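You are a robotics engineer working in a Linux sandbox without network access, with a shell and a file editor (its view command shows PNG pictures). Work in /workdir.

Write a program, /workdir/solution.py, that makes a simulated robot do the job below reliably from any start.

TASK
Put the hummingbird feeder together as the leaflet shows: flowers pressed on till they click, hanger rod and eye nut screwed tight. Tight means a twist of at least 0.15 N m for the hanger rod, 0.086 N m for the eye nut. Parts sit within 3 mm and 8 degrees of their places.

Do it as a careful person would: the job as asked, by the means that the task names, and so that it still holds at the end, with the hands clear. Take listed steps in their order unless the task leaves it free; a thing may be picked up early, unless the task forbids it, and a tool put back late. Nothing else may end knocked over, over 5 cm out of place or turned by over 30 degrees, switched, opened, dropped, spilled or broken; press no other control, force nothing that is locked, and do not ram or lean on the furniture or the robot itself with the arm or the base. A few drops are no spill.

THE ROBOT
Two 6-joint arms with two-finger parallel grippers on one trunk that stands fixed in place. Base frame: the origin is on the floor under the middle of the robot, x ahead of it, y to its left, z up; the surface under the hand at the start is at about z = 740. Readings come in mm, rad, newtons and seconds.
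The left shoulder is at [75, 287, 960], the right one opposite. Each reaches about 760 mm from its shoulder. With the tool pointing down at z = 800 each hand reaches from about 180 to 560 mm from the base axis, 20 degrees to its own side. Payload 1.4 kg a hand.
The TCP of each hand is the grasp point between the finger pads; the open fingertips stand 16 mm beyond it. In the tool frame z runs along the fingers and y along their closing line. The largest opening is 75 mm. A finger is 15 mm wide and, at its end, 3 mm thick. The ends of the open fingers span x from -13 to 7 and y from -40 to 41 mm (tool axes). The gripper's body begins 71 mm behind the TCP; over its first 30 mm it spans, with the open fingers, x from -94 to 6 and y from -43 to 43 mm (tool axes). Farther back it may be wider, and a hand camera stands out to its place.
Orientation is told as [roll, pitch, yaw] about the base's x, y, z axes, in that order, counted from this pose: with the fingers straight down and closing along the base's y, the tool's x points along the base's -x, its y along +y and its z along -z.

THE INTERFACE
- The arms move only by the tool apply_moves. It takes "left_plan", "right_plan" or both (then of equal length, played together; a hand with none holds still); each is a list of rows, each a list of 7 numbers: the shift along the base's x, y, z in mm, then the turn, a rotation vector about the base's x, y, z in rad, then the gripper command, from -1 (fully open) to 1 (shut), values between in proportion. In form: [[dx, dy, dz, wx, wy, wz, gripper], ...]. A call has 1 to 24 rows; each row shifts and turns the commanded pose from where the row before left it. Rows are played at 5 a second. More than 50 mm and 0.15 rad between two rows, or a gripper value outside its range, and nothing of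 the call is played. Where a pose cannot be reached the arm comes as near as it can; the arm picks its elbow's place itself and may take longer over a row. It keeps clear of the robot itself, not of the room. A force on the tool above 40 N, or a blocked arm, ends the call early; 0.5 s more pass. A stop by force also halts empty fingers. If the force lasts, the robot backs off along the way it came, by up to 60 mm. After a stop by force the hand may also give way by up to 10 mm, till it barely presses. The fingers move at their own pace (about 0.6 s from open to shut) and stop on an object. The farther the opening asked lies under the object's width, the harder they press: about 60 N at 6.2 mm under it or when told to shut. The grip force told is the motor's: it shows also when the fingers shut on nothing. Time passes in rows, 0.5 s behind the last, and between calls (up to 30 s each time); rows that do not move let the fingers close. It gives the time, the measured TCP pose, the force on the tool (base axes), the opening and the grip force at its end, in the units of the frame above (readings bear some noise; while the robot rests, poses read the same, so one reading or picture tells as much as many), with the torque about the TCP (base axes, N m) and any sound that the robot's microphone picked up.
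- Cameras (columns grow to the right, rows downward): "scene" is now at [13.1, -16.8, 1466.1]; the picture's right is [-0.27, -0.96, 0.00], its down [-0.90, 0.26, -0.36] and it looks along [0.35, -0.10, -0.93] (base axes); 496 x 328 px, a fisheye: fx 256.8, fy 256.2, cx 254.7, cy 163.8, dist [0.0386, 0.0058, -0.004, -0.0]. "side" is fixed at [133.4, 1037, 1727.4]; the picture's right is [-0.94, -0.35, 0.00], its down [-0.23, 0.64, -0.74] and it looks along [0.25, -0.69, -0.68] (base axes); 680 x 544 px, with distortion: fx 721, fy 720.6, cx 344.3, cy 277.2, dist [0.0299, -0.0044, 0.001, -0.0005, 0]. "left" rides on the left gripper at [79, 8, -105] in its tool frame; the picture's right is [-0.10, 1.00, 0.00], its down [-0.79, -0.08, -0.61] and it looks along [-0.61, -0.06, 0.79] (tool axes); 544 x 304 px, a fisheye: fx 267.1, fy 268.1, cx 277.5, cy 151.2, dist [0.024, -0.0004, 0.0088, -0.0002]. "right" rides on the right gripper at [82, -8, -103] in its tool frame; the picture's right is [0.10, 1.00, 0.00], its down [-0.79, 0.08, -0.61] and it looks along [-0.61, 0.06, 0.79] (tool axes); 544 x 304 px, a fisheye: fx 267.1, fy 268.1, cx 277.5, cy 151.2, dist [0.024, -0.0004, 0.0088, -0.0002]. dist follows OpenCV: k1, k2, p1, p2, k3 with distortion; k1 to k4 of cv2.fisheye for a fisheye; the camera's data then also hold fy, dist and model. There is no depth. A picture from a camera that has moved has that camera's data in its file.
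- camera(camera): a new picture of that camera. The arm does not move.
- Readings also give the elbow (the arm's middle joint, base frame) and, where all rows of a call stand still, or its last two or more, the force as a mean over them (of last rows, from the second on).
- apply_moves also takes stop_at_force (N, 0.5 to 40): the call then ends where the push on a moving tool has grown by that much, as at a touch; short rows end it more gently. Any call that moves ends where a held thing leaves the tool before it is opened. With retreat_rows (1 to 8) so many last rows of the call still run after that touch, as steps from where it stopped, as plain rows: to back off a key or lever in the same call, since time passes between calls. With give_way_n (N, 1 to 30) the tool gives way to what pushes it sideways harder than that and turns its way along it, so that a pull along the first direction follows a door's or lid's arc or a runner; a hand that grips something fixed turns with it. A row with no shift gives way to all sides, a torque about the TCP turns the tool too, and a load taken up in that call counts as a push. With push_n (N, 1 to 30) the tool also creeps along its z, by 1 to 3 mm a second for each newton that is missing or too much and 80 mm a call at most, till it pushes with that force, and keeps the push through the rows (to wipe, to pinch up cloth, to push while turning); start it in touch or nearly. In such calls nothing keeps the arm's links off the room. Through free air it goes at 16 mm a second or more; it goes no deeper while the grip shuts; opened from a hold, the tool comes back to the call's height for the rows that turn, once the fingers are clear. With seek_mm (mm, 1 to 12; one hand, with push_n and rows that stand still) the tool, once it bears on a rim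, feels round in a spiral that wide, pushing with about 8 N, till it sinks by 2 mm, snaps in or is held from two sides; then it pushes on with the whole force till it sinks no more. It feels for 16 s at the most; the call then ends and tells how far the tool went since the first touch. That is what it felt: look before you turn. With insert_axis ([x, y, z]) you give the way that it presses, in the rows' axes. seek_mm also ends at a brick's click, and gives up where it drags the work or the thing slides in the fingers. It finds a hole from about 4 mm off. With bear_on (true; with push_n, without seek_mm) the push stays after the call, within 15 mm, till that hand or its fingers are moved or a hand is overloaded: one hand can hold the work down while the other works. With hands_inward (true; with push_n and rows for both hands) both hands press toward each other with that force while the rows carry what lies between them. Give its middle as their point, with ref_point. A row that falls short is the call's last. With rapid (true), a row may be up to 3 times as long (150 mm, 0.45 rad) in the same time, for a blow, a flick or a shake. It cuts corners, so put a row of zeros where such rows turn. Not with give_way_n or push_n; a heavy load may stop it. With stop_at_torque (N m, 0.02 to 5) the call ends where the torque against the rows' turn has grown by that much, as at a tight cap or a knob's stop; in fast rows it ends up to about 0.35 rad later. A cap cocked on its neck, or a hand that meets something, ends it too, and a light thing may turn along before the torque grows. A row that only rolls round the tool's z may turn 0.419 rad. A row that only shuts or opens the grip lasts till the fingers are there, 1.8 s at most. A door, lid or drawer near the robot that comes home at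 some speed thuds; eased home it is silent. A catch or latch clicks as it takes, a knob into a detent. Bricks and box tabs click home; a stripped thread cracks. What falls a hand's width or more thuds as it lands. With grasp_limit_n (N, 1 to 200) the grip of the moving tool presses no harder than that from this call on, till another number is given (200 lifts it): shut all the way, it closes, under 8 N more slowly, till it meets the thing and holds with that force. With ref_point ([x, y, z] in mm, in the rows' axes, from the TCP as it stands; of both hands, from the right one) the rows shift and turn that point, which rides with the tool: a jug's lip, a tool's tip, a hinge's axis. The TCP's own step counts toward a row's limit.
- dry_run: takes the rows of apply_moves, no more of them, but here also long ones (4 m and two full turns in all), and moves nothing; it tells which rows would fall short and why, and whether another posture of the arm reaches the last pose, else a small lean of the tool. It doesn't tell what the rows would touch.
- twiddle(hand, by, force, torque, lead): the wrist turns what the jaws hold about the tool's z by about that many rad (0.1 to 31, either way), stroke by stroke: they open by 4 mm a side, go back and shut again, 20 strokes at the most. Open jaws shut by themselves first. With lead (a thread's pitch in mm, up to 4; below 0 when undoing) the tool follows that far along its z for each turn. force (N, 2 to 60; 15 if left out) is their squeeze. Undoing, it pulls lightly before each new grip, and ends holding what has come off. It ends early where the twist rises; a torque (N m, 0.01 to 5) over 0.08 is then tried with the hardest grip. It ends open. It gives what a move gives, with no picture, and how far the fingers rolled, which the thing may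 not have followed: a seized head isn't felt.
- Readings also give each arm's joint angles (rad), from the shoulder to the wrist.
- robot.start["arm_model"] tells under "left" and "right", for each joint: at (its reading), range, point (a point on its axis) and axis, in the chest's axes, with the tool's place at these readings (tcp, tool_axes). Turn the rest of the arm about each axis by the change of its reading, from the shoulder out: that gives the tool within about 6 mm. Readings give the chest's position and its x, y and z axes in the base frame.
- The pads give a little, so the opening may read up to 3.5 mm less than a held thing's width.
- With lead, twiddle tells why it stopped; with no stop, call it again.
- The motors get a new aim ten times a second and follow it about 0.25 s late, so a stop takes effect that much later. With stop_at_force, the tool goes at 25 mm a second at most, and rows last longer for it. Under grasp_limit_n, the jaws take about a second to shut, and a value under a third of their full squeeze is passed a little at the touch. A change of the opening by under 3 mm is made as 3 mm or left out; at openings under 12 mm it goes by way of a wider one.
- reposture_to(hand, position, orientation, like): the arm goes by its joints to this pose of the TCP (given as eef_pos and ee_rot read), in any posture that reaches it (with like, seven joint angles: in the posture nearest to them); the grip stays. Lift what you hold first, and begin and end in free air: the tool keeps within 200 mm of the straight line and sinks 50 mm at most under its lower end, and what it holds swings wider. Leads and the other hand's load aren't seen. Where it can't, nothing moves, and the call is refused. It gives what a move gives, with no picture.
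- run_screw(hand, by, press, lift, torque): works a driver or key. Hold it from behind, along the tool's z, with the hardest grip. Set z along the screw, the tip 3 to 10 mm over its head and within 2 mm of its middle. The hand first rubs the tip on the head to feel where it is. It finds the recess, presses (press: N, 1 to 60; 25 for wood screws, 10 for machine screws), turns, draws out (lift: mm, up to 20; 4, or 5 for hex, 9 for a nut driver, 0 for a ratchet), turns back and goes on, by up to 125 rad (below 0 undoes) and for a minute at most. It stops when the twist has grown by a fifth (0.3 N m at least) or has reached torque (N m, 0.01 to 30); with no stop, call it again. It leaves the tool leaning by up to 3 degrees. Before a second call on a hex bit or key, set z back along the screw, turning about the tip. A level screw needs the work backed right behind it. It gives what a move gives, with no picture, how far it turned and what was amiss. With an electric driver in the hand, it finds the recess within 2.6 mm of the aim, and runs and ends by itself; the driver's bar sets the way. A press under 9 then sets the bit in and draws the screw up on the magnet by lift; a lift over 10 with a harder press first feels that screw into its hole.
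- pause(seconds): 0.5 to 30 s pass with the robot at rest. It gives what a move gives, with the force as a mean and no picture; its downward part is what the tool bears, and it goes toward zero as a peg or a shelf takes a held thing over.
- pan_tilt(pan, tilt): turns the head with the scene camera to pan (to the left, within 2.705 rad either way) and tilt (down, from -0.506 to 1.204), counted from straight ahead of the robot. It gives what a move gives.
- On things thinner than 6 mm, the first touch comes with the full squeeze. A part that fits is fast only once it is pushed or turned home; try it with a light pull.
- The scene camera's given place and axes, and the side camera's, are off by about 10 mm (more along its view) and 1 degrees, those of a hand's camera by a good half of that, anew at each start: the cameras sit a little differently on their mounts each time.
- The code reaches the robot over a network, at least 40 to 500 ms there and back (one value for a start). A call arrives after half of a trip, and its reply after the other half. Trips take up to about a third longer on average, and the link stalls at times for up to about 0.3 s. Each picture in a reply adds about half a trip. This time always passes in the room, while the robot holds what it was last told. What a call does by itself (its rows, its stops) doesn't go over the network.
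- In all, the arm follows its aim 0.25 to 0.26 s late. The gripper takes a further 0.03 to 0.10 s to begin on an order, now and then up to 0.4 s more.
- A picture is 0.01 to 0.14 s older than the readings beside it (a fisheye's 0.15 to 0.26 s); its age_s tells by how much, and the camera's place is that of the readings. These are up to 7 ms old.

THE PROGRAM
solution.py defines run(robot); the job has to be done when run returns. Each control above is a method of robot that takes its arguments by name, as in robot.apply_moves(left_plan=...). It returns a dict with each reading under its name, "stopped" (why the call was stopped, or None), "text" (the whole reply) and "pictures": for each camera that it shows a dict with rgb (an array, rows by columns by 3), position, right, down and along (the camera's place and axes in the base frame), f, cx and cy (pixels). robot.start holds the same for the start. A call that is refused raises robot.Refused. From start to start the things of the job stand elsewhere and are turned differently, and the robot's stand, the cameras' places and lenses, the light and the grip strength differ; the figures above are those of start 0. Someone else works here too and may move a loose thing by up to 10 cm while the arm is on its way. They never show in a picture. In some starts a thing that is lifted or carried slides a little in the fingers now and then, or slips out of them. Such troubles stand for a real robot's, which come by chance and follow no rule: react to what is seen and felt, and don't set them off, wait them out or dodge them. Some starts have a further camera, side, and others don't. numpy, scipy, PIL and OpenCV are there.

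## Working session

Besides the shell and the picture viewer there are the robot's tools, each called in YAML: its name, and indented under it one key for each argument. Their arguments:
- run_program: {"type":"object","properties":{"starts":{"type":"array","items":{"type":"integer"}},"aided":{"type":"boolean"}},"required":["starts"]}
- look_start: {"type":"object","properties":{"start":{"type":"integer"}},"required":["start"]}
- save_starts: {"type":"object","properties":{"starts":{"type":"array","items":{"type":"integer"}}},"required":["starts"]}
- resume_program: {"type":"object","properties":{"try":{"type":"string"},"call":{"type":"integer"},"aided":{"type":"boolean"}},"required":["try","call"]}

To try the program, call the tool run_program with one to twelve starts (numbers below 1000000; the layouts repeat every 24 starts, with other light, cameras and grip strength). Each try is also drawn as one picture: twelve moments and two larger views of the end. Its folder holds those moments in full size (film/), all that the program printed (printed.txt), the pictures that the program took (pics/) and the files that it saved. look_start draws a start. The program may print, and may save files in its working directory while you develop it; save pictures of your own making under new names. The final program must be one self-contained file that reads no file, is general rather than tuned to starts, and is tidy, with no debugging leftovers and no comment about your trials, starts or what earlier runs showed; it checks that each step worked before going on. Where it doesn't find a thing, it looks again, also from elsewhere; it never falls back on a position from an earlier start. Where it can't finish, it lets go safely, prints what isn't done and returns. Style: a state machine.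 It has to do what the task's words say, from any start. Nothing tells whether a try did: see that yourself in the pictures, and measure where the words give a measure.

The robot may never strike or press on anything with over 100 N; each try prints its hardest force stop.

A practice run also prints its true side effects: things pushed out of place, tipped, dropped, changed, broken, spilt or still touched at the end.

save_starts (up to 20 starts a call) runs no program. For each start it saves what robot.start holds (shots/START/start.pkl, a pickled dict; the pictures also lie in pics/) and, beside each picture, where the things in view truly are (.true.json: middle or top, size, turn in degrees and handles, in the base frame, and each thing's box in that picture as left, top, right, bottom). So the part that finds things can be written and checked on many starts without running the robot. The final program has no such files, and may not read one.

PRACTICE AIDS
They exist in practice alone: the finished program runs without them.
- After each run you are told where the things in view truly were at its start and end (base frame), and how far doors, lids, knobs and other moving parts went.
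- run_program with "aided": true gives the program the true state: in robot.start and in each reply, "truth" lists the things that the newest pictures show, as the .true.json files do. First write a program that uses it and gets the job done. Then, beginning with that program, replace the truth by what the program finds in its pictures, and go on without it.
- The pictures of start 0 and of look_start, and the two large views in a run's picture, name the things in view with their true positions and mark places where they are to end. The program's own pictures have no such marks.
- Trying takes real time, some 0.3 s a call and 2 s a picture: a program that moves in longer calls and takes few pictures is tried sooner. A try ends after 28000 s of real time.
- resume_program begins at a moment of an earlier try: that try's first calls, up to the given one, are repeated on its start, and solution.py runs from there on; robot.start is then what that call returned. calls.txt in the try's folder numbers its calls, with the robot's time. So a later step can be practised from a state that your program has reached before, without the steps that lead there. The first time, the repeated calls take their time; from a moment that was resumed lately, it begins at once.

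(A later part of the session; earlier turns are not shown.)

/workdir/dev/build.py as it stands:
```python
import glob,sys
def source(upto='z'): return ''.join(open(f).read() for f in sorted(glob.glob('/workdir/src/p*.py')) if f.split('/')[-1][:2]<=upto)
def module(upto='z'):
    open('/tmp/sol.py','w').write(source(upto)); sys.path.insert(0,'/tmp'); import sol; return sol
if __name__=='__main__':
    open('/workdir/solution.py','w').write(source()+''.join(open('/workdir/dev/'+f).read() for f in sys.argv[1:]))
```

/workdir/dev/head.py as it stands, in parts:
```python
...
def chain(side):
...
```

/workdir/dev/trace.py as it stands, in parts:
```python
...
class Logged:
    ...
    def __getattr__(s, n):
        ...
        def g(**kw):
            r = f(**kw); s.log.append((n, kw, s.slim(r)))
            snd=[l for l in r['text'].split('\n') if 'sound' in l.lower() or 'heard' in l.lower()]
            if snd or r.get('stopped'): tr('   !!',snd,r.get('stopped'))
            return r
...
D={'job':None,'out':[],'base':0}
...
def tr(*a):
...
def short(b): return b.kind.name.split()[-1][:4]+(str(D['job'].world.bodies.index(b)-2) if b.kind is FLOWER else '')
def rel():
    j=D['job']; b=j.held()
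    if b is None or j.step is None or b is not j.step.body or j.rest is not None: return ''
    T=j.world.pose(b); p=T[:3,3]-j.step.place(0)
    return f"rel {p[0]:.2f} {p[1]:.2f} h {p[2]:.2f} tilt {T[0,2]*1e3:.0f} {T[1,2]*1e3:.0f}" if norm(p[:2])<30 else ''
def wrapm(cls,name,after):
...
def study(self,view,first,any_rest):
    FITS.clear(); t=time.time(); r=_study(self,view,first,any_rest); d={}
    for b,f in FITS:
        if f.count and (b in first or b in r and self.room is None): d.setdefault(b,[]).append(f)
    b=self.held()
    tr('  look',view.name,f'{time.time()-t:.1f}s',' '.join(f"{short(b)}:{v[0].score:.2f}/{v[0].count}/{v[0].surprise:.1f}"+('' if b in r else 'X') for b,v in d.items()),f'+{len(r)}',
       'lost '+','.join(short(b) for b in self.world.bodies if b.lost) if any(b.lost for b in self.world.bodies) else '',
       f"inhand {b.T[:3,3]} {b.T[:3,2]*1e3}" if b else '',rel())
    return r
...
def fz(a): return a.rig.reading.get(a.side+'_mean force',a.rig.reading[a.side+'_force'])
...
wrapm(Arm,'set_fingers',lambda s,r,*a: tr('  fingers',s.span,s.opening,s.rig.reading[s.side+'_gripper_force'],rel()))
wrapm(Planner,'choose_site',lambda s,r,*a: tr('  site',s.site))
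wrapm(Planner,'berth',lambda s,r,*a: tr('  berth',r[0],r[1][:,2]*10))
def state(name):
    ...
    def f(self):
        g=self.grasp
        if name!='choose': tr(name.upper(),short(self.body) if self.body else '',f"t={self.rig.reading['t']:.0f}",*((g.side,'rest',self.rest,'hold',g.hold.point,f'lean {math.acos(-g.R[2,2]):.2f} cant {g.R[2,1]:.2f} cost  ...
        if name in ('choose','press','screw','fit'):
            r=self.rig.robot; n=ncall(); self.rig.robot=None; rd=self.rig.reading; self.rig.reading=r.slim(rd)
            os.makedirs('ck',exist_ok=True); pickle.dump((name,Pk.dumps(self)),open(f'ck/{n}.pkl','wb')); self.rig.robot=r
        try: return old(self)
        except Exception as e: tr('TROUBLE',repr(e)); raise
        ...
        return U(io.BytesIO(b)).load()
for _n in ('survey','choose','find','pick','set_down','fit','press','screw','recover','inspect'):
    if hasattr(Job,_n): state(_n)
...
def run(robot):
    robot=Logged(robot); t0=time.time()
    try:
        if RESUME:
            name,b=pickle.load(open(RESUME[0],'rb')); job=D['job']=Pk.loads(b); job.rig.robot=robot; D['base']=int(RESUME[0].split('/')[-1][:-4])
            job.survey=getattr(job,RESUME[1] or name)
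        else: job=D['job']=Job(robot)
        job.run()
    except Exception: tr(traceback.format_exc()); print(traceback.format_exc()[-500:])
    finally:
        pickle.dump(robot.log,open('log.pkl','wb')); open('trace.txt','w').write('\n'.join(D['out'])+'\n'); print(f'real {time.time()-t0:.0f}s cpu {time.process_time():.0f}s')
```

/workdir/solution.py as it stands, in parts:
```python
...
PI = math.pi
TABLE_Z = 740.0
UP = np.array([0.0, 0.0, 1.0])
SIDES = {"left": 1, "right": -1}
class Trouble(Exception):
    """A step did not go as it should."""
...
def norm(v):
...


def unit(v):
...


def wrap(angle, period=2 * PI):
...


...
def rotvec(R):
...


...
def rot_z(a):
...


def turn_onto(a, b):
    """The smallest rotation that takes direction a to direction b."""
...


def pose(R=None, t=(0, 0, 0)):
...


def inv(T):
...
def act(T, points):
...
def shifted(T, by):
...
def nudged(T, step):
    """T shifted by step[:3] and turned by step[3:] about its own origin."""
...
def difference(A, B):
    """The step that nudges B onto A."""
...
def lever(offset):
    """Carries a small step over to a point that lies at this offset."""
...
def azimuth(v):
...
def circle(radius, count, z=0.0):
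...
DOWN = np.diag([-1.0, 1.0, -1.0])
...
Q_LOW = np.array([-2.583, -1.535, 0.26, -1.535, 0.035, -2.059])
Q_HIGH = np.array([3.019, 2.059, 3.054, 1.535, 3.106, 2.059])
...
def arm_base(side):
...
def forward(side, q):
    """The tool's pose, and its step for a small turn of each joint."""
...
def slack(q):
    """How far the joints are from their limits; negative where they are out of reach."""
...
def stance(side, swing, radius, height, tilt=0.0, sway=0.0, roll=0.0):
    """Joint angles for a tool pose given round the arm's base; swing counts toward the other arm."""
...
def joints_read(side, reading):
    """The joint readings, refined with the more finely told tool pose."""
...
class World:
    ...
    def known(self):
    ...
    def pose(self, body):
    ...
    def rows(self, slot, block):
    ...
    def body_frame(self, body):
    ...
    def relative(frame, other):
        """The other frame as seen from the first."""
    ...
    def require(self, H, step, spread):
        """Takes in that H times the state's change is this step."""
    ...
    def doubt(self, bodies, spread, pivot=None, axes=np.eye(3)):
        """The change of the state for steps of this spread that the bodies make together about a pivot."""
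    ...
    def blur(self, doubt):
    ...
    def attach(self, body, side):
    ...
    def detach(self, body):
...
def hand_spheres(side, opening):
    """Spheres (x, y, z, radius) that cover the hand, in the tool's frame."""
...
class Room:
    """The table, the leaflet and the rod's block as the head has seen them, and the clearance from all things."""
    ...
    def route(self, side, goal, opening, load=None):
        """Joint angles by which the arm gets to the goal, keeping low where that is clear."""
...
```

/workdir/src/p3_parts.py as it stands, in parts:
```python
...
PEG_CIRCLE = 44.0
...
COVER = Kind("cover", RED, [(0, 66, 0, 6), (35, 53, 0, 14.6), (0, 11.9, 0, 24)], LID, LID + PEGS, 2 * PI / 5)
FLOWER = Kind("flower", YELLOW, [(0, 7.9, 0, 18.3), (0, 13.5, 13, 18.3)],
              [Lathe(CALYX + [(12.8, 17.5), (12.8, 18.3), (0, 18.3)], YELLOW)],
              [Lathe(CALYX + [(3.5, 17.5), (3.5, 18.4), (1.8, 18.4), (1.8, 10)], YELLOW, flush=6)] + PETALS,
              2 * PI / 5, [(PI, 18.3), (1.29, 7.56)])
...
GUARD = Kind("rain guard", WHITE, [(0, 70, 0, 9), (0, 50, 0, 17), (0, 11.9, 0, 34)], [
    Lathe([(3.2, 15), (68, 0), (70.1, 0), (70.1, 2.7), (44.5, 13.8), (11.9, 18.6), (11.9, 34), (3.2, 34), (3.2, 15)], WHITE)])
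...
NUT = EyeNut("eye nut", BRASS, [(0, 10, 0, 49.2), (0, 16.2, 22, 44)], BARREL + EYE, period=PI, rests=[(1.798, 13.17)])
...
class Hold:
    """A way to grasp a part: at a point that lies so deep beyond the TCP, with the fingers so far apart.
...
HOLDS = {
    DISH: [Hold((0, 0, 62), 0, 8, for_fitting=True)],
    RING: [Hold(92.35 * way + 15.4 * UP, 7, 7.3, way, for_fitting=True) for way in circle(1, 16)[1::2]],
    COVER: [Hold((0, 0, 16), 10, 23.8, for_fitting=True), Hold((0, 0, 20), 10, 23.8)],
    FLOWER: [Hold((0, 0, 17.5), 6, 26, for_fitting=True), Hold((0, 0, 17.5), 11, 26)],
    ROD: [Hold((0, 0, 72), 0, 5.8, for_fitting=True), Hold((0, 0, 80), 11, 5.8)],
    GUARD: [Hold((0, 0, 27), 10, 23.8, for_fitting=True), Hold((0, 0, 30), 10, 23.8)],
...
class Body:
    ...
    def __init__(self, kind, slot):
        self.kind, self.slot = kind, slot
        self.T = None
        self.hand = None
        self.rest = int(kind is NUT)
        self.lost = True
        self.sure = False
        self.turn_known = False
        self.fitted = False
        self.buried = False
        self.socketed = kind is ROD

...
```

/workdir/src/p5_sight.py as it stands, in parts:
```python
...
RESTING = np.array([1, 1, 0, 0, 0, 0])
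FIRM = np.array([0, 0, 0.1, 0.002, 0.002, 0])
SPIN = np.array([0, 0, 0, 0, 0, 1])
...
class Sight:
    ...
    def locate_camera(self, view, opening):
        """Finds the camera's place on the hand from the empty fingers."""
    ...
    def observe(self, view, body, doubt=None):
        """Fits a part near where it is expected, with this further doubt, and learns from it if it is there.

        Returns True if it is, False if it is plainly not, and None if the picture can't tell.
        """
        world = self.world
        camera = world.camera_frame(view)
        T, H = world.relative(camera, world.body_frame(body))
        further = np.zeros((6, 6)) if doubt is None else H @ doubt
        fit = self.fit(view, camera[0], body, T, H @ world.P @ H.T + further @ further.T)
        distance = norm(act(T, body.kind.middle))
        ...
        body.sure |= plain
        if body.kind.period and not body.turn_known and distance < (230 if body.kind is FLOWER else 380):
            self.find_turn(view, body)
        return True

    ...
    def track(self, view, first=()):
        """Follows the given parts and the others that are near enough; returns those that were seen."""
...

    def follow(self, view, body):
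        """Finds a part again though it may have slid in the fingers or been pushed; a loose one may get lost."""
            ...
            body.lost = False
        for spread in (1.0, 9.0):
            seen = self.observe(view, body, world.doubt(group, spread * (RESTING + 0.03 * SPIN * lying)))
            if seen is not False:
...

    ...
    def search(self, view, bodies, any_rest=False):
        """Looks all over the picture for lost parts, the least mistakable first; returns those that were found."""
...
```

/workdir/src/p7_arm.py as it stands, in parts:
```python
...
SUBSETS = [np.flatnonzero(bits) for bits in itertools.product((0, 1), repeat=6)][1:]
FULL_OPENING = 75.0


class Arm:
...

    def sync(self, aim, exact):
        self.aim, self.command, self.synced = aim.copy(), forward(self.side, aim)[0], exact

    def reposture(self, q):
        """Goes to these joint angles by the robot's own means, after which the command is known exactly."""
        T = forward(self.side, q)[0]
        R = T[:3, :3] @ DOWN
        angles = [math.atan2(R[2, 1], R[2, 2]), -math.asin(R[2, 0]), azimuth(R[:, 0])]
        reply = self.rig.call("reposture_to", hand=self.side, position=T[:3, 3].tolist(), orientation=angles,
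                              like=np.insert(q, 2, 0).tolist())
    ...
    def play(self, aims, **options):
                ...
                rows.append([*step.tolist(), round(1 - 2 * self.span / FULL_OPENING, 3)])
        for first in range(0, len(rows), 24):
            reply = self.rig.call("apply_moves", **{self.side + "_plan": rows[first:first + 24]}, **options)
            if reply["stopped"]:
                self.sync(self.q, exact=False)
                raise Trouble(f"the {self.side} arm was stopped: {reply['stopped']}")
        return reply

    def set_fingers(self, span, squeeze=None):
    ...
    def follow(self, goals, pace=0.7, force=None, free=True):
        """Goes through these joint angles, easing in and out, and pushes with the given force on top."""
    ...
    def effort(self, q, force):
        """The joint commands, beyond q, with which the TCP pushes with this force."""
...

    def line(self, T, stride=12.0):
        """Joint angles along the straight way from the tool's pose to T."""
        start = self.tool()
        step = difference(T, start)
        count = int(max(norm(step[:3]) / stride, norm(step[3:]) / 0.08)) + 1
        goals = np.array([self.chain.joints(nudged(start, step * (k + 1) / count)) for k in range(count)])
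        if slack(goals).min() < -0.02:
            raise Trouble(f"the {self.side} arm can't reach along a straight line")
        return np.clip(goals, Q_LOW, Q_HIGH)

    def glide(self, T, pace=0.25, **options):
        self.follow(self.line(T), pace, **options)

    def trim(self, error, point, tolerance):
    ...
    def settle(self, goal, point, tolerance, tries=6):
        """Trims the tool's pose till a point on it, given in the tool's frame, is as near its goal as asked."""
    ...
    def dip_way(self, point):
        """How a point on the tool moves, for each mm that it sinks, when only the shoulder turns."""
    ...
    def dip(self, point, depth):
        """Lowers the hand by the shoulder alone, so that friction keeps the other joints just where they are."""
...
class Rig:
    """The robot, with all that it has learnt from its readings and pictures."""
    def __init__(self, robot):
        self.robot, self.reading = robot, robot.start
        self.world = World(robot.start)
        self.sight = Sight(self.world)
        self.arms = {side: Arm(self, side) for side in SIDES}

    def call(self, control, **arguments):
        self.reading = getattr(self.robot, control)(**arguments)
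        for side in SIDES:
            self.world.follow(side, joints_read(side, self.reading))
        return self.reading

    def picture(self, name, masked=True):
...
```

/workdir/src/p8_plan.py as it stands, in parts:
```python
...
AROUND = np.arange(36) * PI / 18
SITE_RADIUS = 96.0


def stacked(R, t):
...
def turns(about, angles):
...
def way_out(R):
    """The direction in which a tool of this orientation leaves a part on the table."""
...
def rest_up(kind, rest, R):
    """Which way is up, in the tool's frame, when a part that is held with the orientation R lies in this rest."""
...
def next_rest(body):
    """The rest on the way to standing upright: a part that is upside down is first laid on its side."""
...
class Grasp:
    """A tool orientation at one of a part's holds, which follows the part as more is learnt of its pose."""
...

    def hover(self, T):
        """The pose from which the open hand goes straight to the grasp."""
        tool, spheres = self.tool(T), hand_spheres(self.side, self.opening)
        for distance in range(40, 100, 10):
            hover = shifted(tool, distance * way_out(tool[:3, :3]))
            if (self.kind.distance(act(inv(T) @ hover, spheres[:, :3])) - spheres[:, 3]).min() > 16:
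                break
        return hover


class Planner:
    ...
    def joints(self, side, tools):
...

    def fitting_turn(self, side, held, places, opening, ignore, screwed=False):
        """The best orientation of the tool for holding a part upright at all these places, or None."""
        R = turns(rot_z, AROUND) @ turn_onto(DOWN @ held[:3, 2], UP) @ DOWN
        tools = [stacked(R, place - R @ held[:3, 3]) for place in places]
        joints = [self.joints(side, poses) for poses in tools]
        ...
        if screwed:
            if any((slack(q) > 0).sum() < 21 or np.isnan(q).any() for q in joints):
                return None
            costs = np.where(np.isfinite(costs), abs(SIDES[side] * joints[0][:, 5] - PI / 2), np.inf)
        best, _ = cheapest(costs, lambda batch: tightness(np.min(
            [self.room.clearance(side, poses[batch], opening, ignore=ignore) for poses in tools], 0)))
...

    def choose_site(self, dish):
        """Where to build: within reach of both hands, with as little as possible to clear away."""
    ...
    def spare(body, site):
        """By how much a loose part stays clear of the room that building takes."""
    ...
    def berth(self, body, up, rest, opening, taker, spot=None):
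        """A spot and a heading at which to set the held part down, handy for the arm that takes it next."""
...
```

```bash
cd /workdir; python - <<'E'
import re
def sub(f,a,b,n=1):
    s=open(f).read(); assert s.count(a)>=1,(f,a); open(f,'w').write(s.replace(a,b) if n==0 else s.replace(a,b,n))
f='src/p7_arm.py'
sub(f,'''    def sync(self, aim, exact):
        self.aim, self.command, self.synced = aim.copy(), forward(self.side, aim)[0], exact
''','''    def sync(self, aim, exact):
        self.aim, self.command = aim.copy(), forward(self.side, aim)[0]
        self.rows = 0 if exact else STALE_ROWS

    def refresh(self):
        """The robot's own command creeps off the one that is kept here, so it is set anew from time to time."""
        if self.rows >= STALE_ROWS:
            self.reposture(np.clip(self.aim, Q_LOW + 0.01, Q_HIGH - 0.01))
''')
sub(f,'FULL_OPENING = 75.0\n','FULL_OPENING = 75.0\nSTALE_ROWS = 180\n')
sub(f,'''        for first in range(0, len(rows), 24):
''','''        self.rows += len(rows)
        for first in range(0, len(rows), 24):
''')
sub(f,'''                raise Trouble(f"the {self.side} arm was stopped: {reply['stopped']}")
        return reply
''','''                raise Trouble(f"the {self.side} arm was stopped: {reply['stopped']}")
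''')
sub(f,'''    def line(self, T, stride=12.0):
        """Joint angles along the straight way from the tool's pose to T."""
        start = self.tool()
        step = difference(T, start)
        count = int(max(norm(step[:3]) / stride, norm(step[3:]) / 0.08)) + 1
        goals = np.array([self.chain.joints(nudged(start, step * (k + 1) / count)) for k in range(count)])
        if slack(goals).min() < -0.02:
            raise Trouble(f"the {self.side} arm can't reach along a straight line")
        return np.clip(goals, Q_LOW, Q_HIGH)

    def glide(self, T, pace=0.25, **options):
        self.follow(self.line(T), pace, **options)
''','''    def push(self, q, force):
        """Changes the push at these joint angles smoothly to this force."""
        end = q + self.effort(q, force)
        self.play([*np.linspace(self.aim, end, 5)[1:], end])

    def trace(self, tools, pace, **options):
        goals = np.array([self.chain.joints(T) for T in tools])
        if slack(goals).min() < -0.02:
            raise Trouble(f"the {self.side} arm can't reach all along its way")
        self.follow(np.clip(goals, Q_LOW, Q_HIGH), pace, **options)

    def glide(self, T, pace=0.25, **options):
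        """Moves the tool along a straight line."""
        start = self.tool()
        step = difference(T, start)
        count = int(max(norm(step[:3]) / 12, norm(step[3:]) / 0.08)) + 1
        self.trace([nudged(start, step * (k + 1) / count) for k in range(count)], pace, **options)

    def swivel(self, T, axis, start, end, **options):
        """Takes the tool through the poses that T has when turned about an upright axis from one angle to another."""
        angles = np.linspace(start, end, int(abs(end - start) / 0.1) + 2)[1:]
        self.trace([pose(rot_z(angle), axis) @ shifted(T, -axis) for angle in angles], 0.85, **options)

    def twist(self):
        """The torque against a clockwise turn, the wrist's own friction included."""
        return self.rig.reading[self.side + "_moment"][2]
''')
sub(f,'''        self.robot, self.reading = robot, robot.start
''','''        self.robot, self.reading = robot, robot.start
        self.clicked = False
''')
sub(f,'''        for side in SIDES:
            self.world.follow(side, joints_read(side, self.reading))
''','''        self.clicked |= "click" in self.reading["text"]
        for side in SIDES:
            self.world.follow(side, joints_read(side, self.reading))
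''')
f='src/p3_parts.py'
sub(f,'ROD: [Hold((0, 0, 72), 0, 5.8, for_fitting=True), Hold((0, 0, 80), 11, 5.8)],','ROD: [Hold((0, 0, 50.7), 0, 19.7, for_fitting=True), Hold((0, 0, 72), 0, 5.8), Hold((0, 0, 80), 11, 5.8)],')
sub(f,'''        self.turn_known = False
        self.fitted''','''        self.turn_known = False
        self.turn_matters = bool(kind.period)
        self.fitted''')
f='src/p5_sight.py'
sub(f,'if body.kind.period and not body.turn_known and','if body.turn_matters and not body.turn_known and')
sub(f,'''    def follow(self, view, body):''','''    def follow(self, view, body, spreads=(1.0, 9.0)):''')
sub(f,'''        for spread in (1.0, 9.0):
            seen = self.observe(view, body, world.doubt(group, spread * (RESTING + 0.03 * SPIN * lying)))''','''        for spread in spreads:
            seen = self.observe(view, body, world.doubt(group, spread * (RESTING + SPIN * (0.03 if lying else 0.01))))''')
f='src/p8_plan.py'
sub(f,'''    def fitting_turn(self, side, held, places, opening, ignore, screwed=False):
        """The best orientation of the tool for holding a part upright at all these places, or None."""
        R = turns(rot_z, AROUND) @ turn_onto(DOWN @ held[:3, 2], UP) @ DOWN
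''','''    def fitting_turn(self, side, held, places, opening, ignore, screwed, headings=AROUND):
        """The best orientation of the tool for holding a part upright at all these places, or None."""
        R = turns(rot_z, headings) @ turn_onto(DOWN @ held[:3, 2], UP) @ DOWN
''')
sub(f,'''            if any((slack(q) > 0).sum() < 21 or np.isnan(q).any() for q in joints):
                return None
            costs = np.where(np.isfinite(costs), abs(SIDES[side] * joints[0][:, 5] - PI / 2), np.inf)
''','''            if np.isnan(joints).any():
                return None
            costs = np.where(np.isfinite(costs), abs(SIDES[side] * joints[0][:, 5] - WOUND_BACK), np.inf)
''')
sub(f,'SITE_RADIUS = 96.0\n','SITE_RADIUS = 96.0\nWOUND_BACK = 1.75\n')
E
cat > src/p9_job.py <<'E'


# ---------------------------------------------------------------- the job

PARKED = (-1.15, 250, 1000)
SURVEY = ((-0.35, 250, 950, 0, 0, -0.5), (0.15, 380, 930, 0.15, 0.3, 0.4), (0.75, 280, 950, 0, -0.2, -0.3),
          (0.65, 420, 900, 0, 0.1, 0.5))
SWEEP = [(swing, radius, 940, tilt) for radius, tilt in ((260, 0), (430, 0.15))
         for swing in (0.9, 0.3, -0.3, -0.9, -1.5)[::1 if tilt else -1]]
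HEAD_VIEWS = ((0.4, 1.0), (-0.4, 1.0), (1.1, 1.1), (-1.1, 1.1))
SQUEEZE = 40
MISSES = np.mgrid[-5:5.01:0.25, -5:5.01:0.25].reshape(2, -1).T
TRIES_PER_STEP = 10


class Thread:
    """The twist to be read when it is tight, the push that keeps the dish from turning along, and its length in rad."""

    def __init__(self, twist, push, length):
        self.twist, self.push, self.length = twist, push, length
        self.turned = 0.0


class Step:
    """One step of the leaflet.

    The part goes on the part of an earlier step. Above that part's origin it meets its pin at the entry height, if it
    is no farther off than the capture, sinks to the loose height, and is pressed or screwed down to the seat height.
    """

    def __init__(self, body, on=None, heights=(0, 0, 0), capture=1.1, guides=(), offset=(0, 0), thread=None):
        self.body, self.support, self.level = body, on and on.body, on.level + on.seat if on else TABLE_Z
        self.entry, self.loose, self.seat = heights
        self.capture, self.guides, self.offset, self.thread = capture, guides, np.array([*offset[:2], 0.0]), thread
        self.clear = 14 + (self.entry if body.kind is FLOWER or not on else on.body.kind.height)
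        self.done = False
        self.troubles = 0

    def place(self, height):
        return act(self.support.T, self.offset) + height * UP


def leaflet(bodies):
    dish, ring, cover, *flowers, rod, guard, moat, nut = bodies
    base = Step(dish)
    lid = Step(cover, base, (73, 35.8, 35.8), guides=(dish, ring))
    hanger = Step(rod, base, (73, 67.5, 59.8), guides=(cover, dish), thread=Thread(0.28, 12, 37))
    return [base, Step(ring, base, (35.6, 23.7, 23.7), 2.2, (dish,)), lid,
            *(Step(flower, lid, (14.6, 9.5, 8), 0.9, (cover,), peg) for flower, peg in zip(flowers, circle(PEG_CIRCLE, 5))),
            hanger, Step(guard, hanger, (90, 36.8, 36.8), guides=(rod, cover)),
            Step(moat, hanger, (105, 70.8, 70.8), guides=(guard, rod)),
            Step(nut, hanger, (105, 100, 94), guides=(guard, moat, rod), thread=Thread(0.18, 8, 25))]


class Job:
    """The state machine: each state does its work and returns the next state."""

    def __init__(self, robot):
        self.rig = Rig(robot)
        self.world, self.sight, self.arms = self.rig.world, self.rig.sight, self.rig.arms
        self.steps = leaflet(self.world.bodies)
        self.step, self.dish = self.steps[0], self.steps[0].body
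        self.room = self.planner = self.arm = self.body = self.grasp = self.rest = self.up = None
        self.astray = False

    def run(self):
        state = self.survey
        while state:
            try:
                state = state()
            except (Trouble, self.rig.robot.Refused) as trouble:
                print(f"Trouble: {trouble}.")
                self.step.troubles += 1
                state = None if self.step.troubles > TRIES_PER_STEP + 3 else self.recover
        left = [step.body.kind.name for step in self.steps if not step.done]
        print("Not done: " + ", ".join(left) + "." if left else "The feeder is put together.")

    # ------------------------------------------------------------ states

    def survey(self):
        """Finds the parts from the head, then lets each hand's camera calibrate its arm on them."""
        for side, arm in self.arms.items():
            arm.reposture(stance(side, *PARKED))
        views = [self.look_from_head(*way) for way in HEAD_VIEWS[:2]]
        self.room = Room(self.world, views)
        for side in reversed(SIDES):
            arm, located = self.use(side), 0
            for where in SURVEY:
                self.go(stance(side, *where))
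                for span in (19, FULL_OPENING) * (located < 2):
                    arm.set_fingers(span)
                    located += self.sight.locate_camera(self.rig.picture(side, masked=False), arm.opening)
                self.look()
        self.room = Room(self.world, views)
        self.planner = Planner(self.world, self.room)
        return self.choose

    def choose(self):
        """Decides what comes next."""
        step = next((step for step in self.steps if not step.done), None)
        if step is None or step.troubles > TRIES_PER_STEP:
            return self.finish
        self.step, self.body = step, step.body
        if self.astray:
            return self.find_feeder
        if step.body is self.dish:
            return self.find if self.dish.lost else self.make_room
        if step.body.fitted:
            return self.regrip
        if step.body.kind is FLOWER:
            self.take_nearest_flower()
        if self.body.lost:
            return self.find
        return self.prepare([None, 0] if self.body.rest == 0 else [next_rest(self.body), self.body.rest])

    def make_room(self):
        """Clears a place that both hands can work at and stands the dish there."""
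        planner = self.planner
        if planner.site is None:
            planner.choose_site(self.dish)
        for body in self.world.known():
            if body is not self.dish and planner.spare(body, planner.site) < 0:
                self.body = body
                return self.prepare([body.rest])
        if norm(self.dish.T[:2, 3] - planner.site) > 15:
            return self.prepare([0])
        self.dish.fitted = self.step.done = True
        return self.choose

    def find(self):
        """Looks for a lost part: from the head, then with each hand's camera from all round."""
        self.use(None)
        for way in HEAD_VIEWS:
            self.look_from_head(*way, any_rest=True)
            if not self.body.lost:
                return self.choose
        for side in reversed(SIDES):
            self.use(side).span = FULL_OPENING
            for where in SWEEP:
                self.go(stance(side, *where))
                self.look(any_rest=True)
                if not self.body.lost:
                    return self.choose
        self.sight.disproved.clear()
        raise Trouble(f"the {self.body.kind.name} is nowhere to be seen")

    def find_feeder(self):
        """Looks from the head for what has been built so far."""
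        self.use(None)
        for way in HEAD_VIEWS:
            view = self.look_from_head(*way)
            for body in reversed(self.world.known()):
                if body.fitted and body.kind.radius > 60 and self.sight.follow(view, body, spreads=[40]):
                    self.astray = False
                    return self.choose
        raise Trouble("the feeder is nowhere to be seen")

    def pick(self):
        """Grasps a part that lies on the table and lifts it."""
        body, arm = self.body, self.use(self.grasp.side)
        for _ in range(3):
            arm.span = self.grasp.opening
            self.go(arm.chain.joints(self.grasp.hover(body.T)))
            self.sighted(body)
            grasp = self.planner.grasp(body, [arm.side], self.rest, like=self.grasp)
            if grasp is None:
                return self.choose
            self.grasp = grasp
            off = difference(grasp.hover(body.T), arm.tool())
            if norm(off[:3]) < 14 and norm(off[3:]) < 0.12 and arm.span == grasp.opening:
                break
        else:
            raise Trouble(f"the {body.kind.name} is not where it seems")
        out = way_out(grasp.R)
        arm.glide(grasp.hover(body.T))
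        arm.glide(shifted(grasp.tool(body.T), 14 * out))
        self.sighted(body)
        arm.glide(shifted(grasp.tool(body.T), out), pace=0.12, free=False)
        self.look(body)
        arm.settle(grasp.tool(body.T), grasp.hold.in_tool, np.diag([1, 1, 0.8, 0.02, 0.02, 0.04]), tries=4)
        self.close_on(body)
        self.up = arm.tool()[2, :3]
        self.raise_by(28)
        self.sighted(body)
        return self.fit if self.rest is None else self.set_down

    def set_down(self):
        """Sets the held part down where, and so that, it can be taken better."""
        body, arm, world = self.body, self.arm, self.world
        lying = 1 < body.kind.rests[body.rest][0] < 2

        def up():
            return self.up if lying and self.rest == body.rest else rest_up(body.kind, self.rest, body.T[:3, :3])

        def goal(height):
            resting = self.planner.resting(body, up(), self.rest)
            return pose(rot_z(rotvec(R @ resting[:3, :3].T)[2]), [*spot, height]) @ resting

        fitters = self.fitters()
        taker = arm.side if arm.side in fitters or not fitters else fitters[0]
        spot, R = self.planner.berth(body, up(), self.rest, self.grasp.opening, taker,
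                                     self.planner.site if body is self.dish else None)
        self.go(arm.chain.joints(goal(24)))
        self.look(body)
        arm.glide(goal(4))
        arm.settle(goal(4), body.T[:3, 3], np.diag([4, 4, 2, 0.02, 0.02, 0.1]), tries=2)
        arm.glide(goal(-2.5), pace=0.06, free=False)
        self.release()
        tilt, height = body.kind.rests[self.rest]
        R = body.T[:3, :3]
        level = math.cos(tilt) * UP + math.sin(tilt) * unit(R[:, 2] * [1, 1, 0])
        world.place(body, pose(turn_onto(R[:, 2], level) @ R, [*body.T[:2, 3], TABLE_Z + height]),
                    3 * RESTING + FIRM + 0.05 * SPIN)
        body.rest, body.sure = self.rest, self.rest == 0
        self.withdraw(body)
        return self.choose

    def fit(self):
        """Brings the held part over its pin and lowers it there, feeling round for the pin if it misses."""
        step, body, arm = self.step, self.body, self.arm
        R = self.planner.fitting_turn(arm.side, body.T, [step.place(step.clear), step.place(step.seat)],
                                      self.grasp.opening, [body], step.thread)
        if R is None:
            raise Trouble(f"the {body.kind.name} can't be fitted as it is held")
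        aside = R[:2, 1] * (body.kind.radius + 25) * (body.kind in (COVER, GUARD))
        aside *= np.sign(aside @ (arm.tool()[:2, 3] - step.place(0)[:2]))
        self.go(arm.chain.joints(self.upright(R, step.clear, aside)))
        self.sighted(body, *step.guides)
        arm.glide(self.upright(R, step.clear))
        arm.glide(self.upright(R, step.entry + 6), pace=0.12)
        self.rig.clicked = False
        distances = np.linalg.norm(MISSES, axis=1)
        belief = np.exp(-0.5 * (distances / 0.9) ** 2) + 0.03 * np.exp(-0.5 * (distances / 2.5) ** 2)
        catches = 0.9 / (1 + np.exp((np.linalg.norm(MISSES[:, None] - MISSES, axis=-1) - step.capture) / 0.2))
        for _ in range(16):
            self.look(body, *step.guides)
            if self.tap(R, MISSES[np.argmax(catches @ belief)]):
                return self.screw if step.thread else self.press if body.kind is FLOWER else self.leave
            belief *= 1 - catches[np.argmin(np.linalg.norm(MISSES - self.over_support()[:2], axis=1))]
            self.look(body, *step.guides)
            arm.glide(self.upright(R, step.entry + 5), pace=0.1, free=False)
        raise Trouble(f"the {body.kind.name} does not go on")

    def press(self):
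        """Presses the held flower down, ever harder, till it clicks."""
        arm, q = self.arm, self.arm.q
        way = unit(self.dish.T[:3, 3] - 300 * UP - self.step.place(0))
        for force in (8, 14, 20, 26, 32):
            if not self.rig.clicked:
                arm.push(q, force * way)
        arm.push(arm.q, np.zeros(3))
        if not self.rig.clicked:
            raise Trouble("the flower does not click")
        return self.leave

    def screw(self):
        """Makes one stroke with the held rod or nut. The dish's grip on the table limits the twist."""
        step, arm, thread = self.step, self.arm, self.step.thread
        start = self.upright(arm.tool()[:3, :3], self.over_support()[2])
        room = min(PI if self.body.kind is NUT else 3.6, SIDES[arm.side] * arm.q[5] + 1.9)
        axis, angle, push, firm = step.place(0), 0.0, thread.push, 0
        while angle < room - 0.05 and firm < 2:
            seated = angle and arm.twist() > 0.6 * thread.twist
            if seated and arm.twist() < thread.twist:
                push = min(push + 3, 26)
            stride = min(0.15 if seated else room / 4, room - angle)
            arm.swivel(start, axis, -angle, -angle - stride, force=-push * UP)
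            angle += stride
            firm = (firm + 1) * (arm.twist() >= thread.twist)
        thread.turned += angle
        arm.push(arm.q, np.zeros(3))
        self.world.blur(self.world.doubt(self.built(), (4 if seated or firm else 0.7) * RESTING))
        if firm == 2:
            return self.leave
        if thread.turned > 2 * thread.length:
            thread.turned = 0.0
            raise Trouble(f"the {self.body.kind.name} does not get tight")
        self.release(wide=True)
        self.tie(max(step.seat, step.loose - (step.loose - step.seat) * thread.turned / thread.length), 1.5)
        return self.regrip

    def regrip(self):
        """Takes hold anew of a part that is on its pin but not yet fast."""
        step, body, hold = self.step, self.body, HOLDS[self.body.kind][0]
        sides = self.fitters() or list(SIDES)
        arm = self.arm if self.arm and self.arm.side in sides else self.use(sides[0])
        held, opening = pose(DOWN, hold.in_tool - DOWN @ hold.point), self.wide_opening()
        headings = AROUND if hold.closing is None else azimuth(body.T[:, 0]) + np.array([0, PI])
        R = self.planner.fitting_turn(arm.side, held, [body.T[:3, 3]], opening, self.built(), step.thread, headings)
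        if R is None:
            raise Trouble(f"no hand can get at the {body.kind.name}")
        self.grasp = grasp = Grasp(arm.side, body.kind, hold, R, body.T, opening, 0)
        if norm(grasp.tool(body.T)[:3, 3] - arm.tool()[:3, 3]) < 15:
            arm.refresh()
            back = wrap(azimuth(R[:, 0]) - azimuth(arm.tool()[:, 0]) - PI + 0.5) + PI - 0.5
            arm.swivel(grasp.tool(body.T), body.T[:3, 3], -back, 0)
        else:
            arm.span = opening
            self.go(arm.chain.joints(grasp.hover(body.T)))
            self.sighted(body, *step.guides)
            arm.glide(grasp.hover(body.T))
            arm.glide(grasp.tool(body.T), pace=0.15, free=False)
        self.look(body, *step.guides)
        arm.settle(grasp.tool(body.T), hold.in_tool, np.diag([1, 1, 2, 0.02, 0.02, 0.06]), tries=3)
        self.close_on(body)
        return self.screw if step.thread else self.press

    def leave(self):
        """Lets go of a part that is home and checks that it sits at its height."""
        step, body = self.step, self.body
        self.release(wide=bool(step.thread))
        self.withdraw(body, *step.guides)
        if self.over_support()[2] > step.seat + 3.5:
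            raise Trouble(f"the {body.kind.name} sits too high")
        self.tie(step.seat, 0.3)
        step.done, body.buried = True, body.kind is FLOWER
        if all(other.done for other in self.steps if other.body.kind is FLOWER):
            for other in self.built():
                other.turn_matters = other.turn_known = False
        return self.choose

    def recover(self):
        """Brings the hand back to an empty, raised state after any trouble."""
        arm, body = self.arm, self.held()
        if self.planner is None:
            return self.survey
        if arm is None:
            return self.choose
        arm.push(arm.q, np.zeros(3))
        if body and arm.opening < self.grasp.hold.width - 4.5:
            self.release()
            body.lost, body.sure = not body.fitted, False
        elif body and not body.fitted:
            self.raise_by(max(10, 0 if self.rest is not None else self.step.clear - self.over_support()[2]))
            self.rest = body.rest if self.rest is None else self.rest
            return self.set_down
        elif body:
            self.release(wide=True)
        elif self.grasp and arm.span < self.grasp.opening:
            arm.set_fingers(self.grasp.opening)
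        if arm.tool()[2, 3] < TABLE_Z + 230:
            self.raise_by(45)
        self.look(any_rest=True)
        return self.choose

    def finish(self):
        self.use(None)

    # ------------------------------------------------------------ helpers

    def prepare(self, rests):
        """Plans a grasp for the first of these that can be had: fitting the part (None) or a rest to set it down in."""
        for self.rest in rests:
            grasp = self.planner.grasp(self.body, self.fitters() if self.rest is None else SIDES, self.rest)
            if grasp:
                self.grasp = grasp
                return self.pick
        raise Trouble(f"no hand can get at the {self.body.kind.name}")

    def fitters(self):
        """The arms that can reach the place of the part in hand."""
        step = next(step for step in self.steps if step.body is self.body)
        hold, site, sides = HOLDS[step.body.kind][0], self.dish.T[:2, 3] if self.dish.fitted else self.planner.site, []
        for side in SIDES:
            farthest = site + unit(site - arm_base(side)[:2]) * norm(step.offset)
            height = step.level + step.clear + hold.point[2] + hold.in_tool[2]
            q = self.planner.joints(side, stacked(turns(rot_z, AROUND) @ DOWN, [*farthest, height]))
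            if not np.isnan(q).any() if step.thread else (slack(q) > 0.1).any():
                sides.append(side)
        return sides

    def take_nearest_flower(self):
        """The flowers are alike, so the handiest one is taken for the next peg."""
        waiting = [step for step in self.steps if step.body.kind is FLOWER and not step.body.fitted]
        nearest = min(waiting, key=lambda step: np.inf if step.body.lost else norm(step.body.T[:2, 3] - self.dish.T[:2, 3]))
        self.step.body, nearest.body = nearest.body, self.step.body
        self.body = self.step.body

    def held(self):
        return next((body for body in self.world.bodies if body.hand), None)

    def built(self):
        return [body for body in self.world.bodies if body.fitted and not body.hand]

    def over_support(self):
        return self.world.pose(self.body)[:3, 3] - self.step.place(0)

    def upright(self, R, height, offset=(0, 0)):
        """The tool's pose, turned about like R, that holds the part upright at this height over its place."""
        held = self.body.T
        R = turn_onto(R @ held[:3, 2], UP) @ R
        return pose(R, self.step.place(height) + [*offset, 0] - R @ held[:3, 3])

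    def tap(self, R, offset):
        """Lowers the held part at this offset from its pin; returns whether it went on."""
        step, arm, origin = self.step, self.arm, self.body.T[:3, 3]
        way = arm.dip_way(origin)[0]
        tolerance = np.diag([0.35 * step.capture] * 2 + [1, 0.015, 0.015, 0.15])
        tolerance[:3, 2] = 1.6 * way
        arm.settle(shifted(self.upright(R, step.entry, offset), -3.8 * way), origin, tolerance, tries=8)
        arm.dip(origin, self.over_support()[2] - step.entry + 7)
        if self.over_support()[2] > step.entry - 2.2:
            return False
        arm.glide(self.upright(R, step.loose - 2, self.over_support()[:2]), pace=0.1, force=-2 * UP)
        self.body.fitted = self.over_support()[2] < step.loose + max(2.8, 0.3 * (step.entry - step.loose))
        return self.body.fitted

    def tie(self, height, doubt):
        """Takes in that the fitted part stands upright on its pin at this height."""
        world, step = self.world, self.step
        play = (0.1, 0.002) if step.thread else (step.capture / 2, 0.01)
        world.blur(world.doubt([step.body], [1, 1, 2, 0.02, 0.02, 0]))
        T, H = world.relative(world.body_frame(step.support), world.body_frame(step.body))
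        error = np.r_[step.offset + height * UP - T[:3, 3], np.cross(T[:3, 2], UP)[:2]]
        world.require(H[:5], error, np.array([play[0], play[0], doubt, play[1], play[1]]))

    def close_on(self, body):
        """Shuts the fingers, which draw the part to their middle."""
        world, arm, hold = self.world, self.arm, self.grasp.hold
        arm.set_fingers(0, SQUEEZE)
        if not hold.width - 4.5 < arm.opening < min(self.grasp.opening - 6, hold.width + 8):
            raise Trouble(f"the fingers have not closed on the {body.kind.name}")
        world.attach(body, arm.side)
        point = act(body.T, hold.point)
        if not body.fitted:
            world.blur(world.doubt([body], [0.4, 2, 0.3, 0.02, 0.015, 0.06], point))
        world.require(world.rows(body.slot, lever(point - body.T[:3, 3]))[1:2], -point[1:2],
                      1.0 if body.fitted else 0.5 if body.kind in (FLOWER, NUT) else 0.15)

    def wide_opening(self):
        """An opening in which the fingers can turn round the part."""
        return 11 + (32.4 if self.body.kind is NUT else HOLDS[self.body.kind][0].width + 3)

    def release(self, wide=False):
        body = self.held()
        self.world.detach(body)
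        self.arm.set_fingers(self.wide_opening() if wide else self.grasp.opening)

    def withdraw(self, body, *others):
        """Draws the open hand off a part and looks at it."""
        tool = self.arm.tool()
        self.arm.glide(shifted(tool, self.grasp.standoff(inv(tool) @ body.T) * way_out(tool[:3, :3])), pace=0.18)
        self.world.blur(self.world.doubt([body], [0.5, 0.5, 1, 0.01, 0.01, 0]) * body.fitted)
        self.look(body, *others)

    def use(self, side):
        """Parks the other arm and returns this one."""
        if self.arm is not None and self.arm.side != side:
            self.go(stance(self.arm.side, *PARKED))
        self.arm = self.arms.get(side)
        return self.arm

    def go(self, q):
        arm, load = self.arm, self.held()
        if slack(q) < -0.02:
            raise Trouble(f"the {arm.side} arm can't reach there")
        if load is None:
            arm.refresh()
        path = self.room.route(arm.side, np.clip(q, Q_LOW, Q_HIGH), max(arm.opening, arm.span), load)
        arm.follow(path, pace=0.5 if load else 0.8)

    def raise_by(self, height):
        self.arm.glide(shifted(self.arm.tool(), height * UP), pace=0.15, free=False)

    def look(self, *first, any_rest=False):
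        return self.study(self.rig.picture(self.arm.side), first, any_rest)

    def look_from_head(self, pan, tilt, any_rest=False):
        self.rig.call("pan_tilt", pan=pan, tilt=tilt)
        view = self.rig.picture("scene")
        self.study(view, (), any_rest)
        return view

    def study(self, view, first, any_rest):
        seen = self.sight.track(view, first)
        return seen + self.sight.search(view, [body for body in self.world.bodies if body.lost], any_rest)

    def sighted(self, body, *guides):
        """Takes a picture in which the part, and one at least of the guides, has to be found."""
        seen = self.look(body, *guides)
        if guides and not any(guide in seen for guide in guides):
            self.astray = True
            raise Trouble("the feeder is not to be seen where it should be")
        if body not in seen:
            raise Trouble(f"the {body.kind.name} is not to be seen where it should be")


def run(robot):
    Job(robot).run()
E
python - <<'E'
def sub(f,a,b,n=1):
    s=open(f).read(); assert s.count(a)>=1,(f,a); open(f,'w').write(s.replace(a,b) if n==0 else s.replace(a,b,n))
f='/workdir/src/p8_plan.py'
sub(f,'''    def hover(self, T):
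        """The pose from which the open hand goes straight to the grasp."""
        tool, spheres = self.tool(T), hand_spheres(self.side, self.opening)
        for distance in range(40, 100, 10):
            hover = shifted(tool, distance * way_out(tool[:3, :3]))
            if (self.kind.distance(act(inv(T) @ hover, spheres[:, :3])) - spheres[:, 3]).min() > 16:
                break
        return hover
''','''    def backed_off(self, tool, T):
        """The tool's pose when the open hand has been drawn clear of the part."""
        spheres = hand_spheres(self.side, self.opening)
        for distance in range(40, 100, 10):
            clear = shifted(tool, distance * way_out(tool[:3, :3]))
            if (self.kind.distance(act(inv(T) @ clear, spheres[:, :3])) - spheres[:, 3]).min() > 16:
                break
        return clear

    def hover(self, T):
        return self.backed_off(self.tool(T), T)
''')
f='/workdir/src/p9_job.py'
sub(f,'''        tool = self.arm.tool()
        self.arm.glide(shifted(tool, self.grasp.standoff(inv(tool) @ body.T) * way_out(tool[:3, :3])), pace=0.18)
''','''        self.arm.glide(self.grasp.backed_off(self.arm.tool(), body.T), pace=0.18)
''')
f='/workdir/dev/trace.py'
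sub(f,"""            snd=[l for l in r['text'].split('\\n') if 'sound' in l.lower() or 'heard' in l.lower()]""","""            snd=[l for l in r['text'].split('\\n') if n=='apply_moves' and not l.startswith(('left_','right_','chest','head ','t:','left joints','right joints','stopped'))]""")
sub(f,"""    if b is None or j.step is None or b is not j.step.body or j.rest is not None: return ''""","""    b=b or (j.step.body if j.step.body.fitted else None)
    if b is None or b is not j.step.body or j.step.support is None or (j.rest is not None and not b.fitted): return ''""")
sub(f,"wrapm(Planner,'choose_site'","""wrapm(Arm,'push',lambda s,r,q,f: tr('  push %.0f'%norm(f),rel(),fz(s)) if norm(f) else 0)
TW=[]
wrapm(Arm,'swivel',lambda s,r,*a,**k: TW.append('%.2f(%.0f)'%(s.twist(),fz(s)[2])) if 'force' in k else 0)
wrapm(Job,'screw',lambda s,r: (tr('  twists',' '.join(TW),'turned %.1f'%s.step.thread.turned,rel()),TW.clear()))
wrapm(Planner,'choose_site'""")
sub(f,"""        if name!='choose': tr(""","""        D['state']=name
        if name not in ('choose','make_room','screw') and not (name=='regrip' and self.step.thread and self.step.thread.turned>4): tr(""")
sub(f,"if name in ('choose','press','screw','fit'):","if name in ('choose','press','fit','regrip','set_down','recover','leave'):")
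sub(f,"('survey','choose','find','pick','set_down','fit','press','screw','recover','inspect')","('survey','choose','find','pick','set_down','fit','press','screw','recover','inspect','make_room','find_feeder','regrip','leave','finish')")
sub(f,"""        if f.count and (b in first or b in r and self.room is None):""","""        if f.count and b in first:""")
sub(f,"    finally:\n","    finally:\n        tr('END t=%.0f'%D['job'].rig.reading['t'],' '.join(f'{short(b)}:{D[\"job\"].world.pose(b)[:3,3]}' for b in D['job'].world.known() if b.kind is not FLOWER))\n")
E
python dev/build.py trace.py; python -c "import solution"; python -m pyflakes solution.py 2>/dev/null | head
```

```text
(no output)
```

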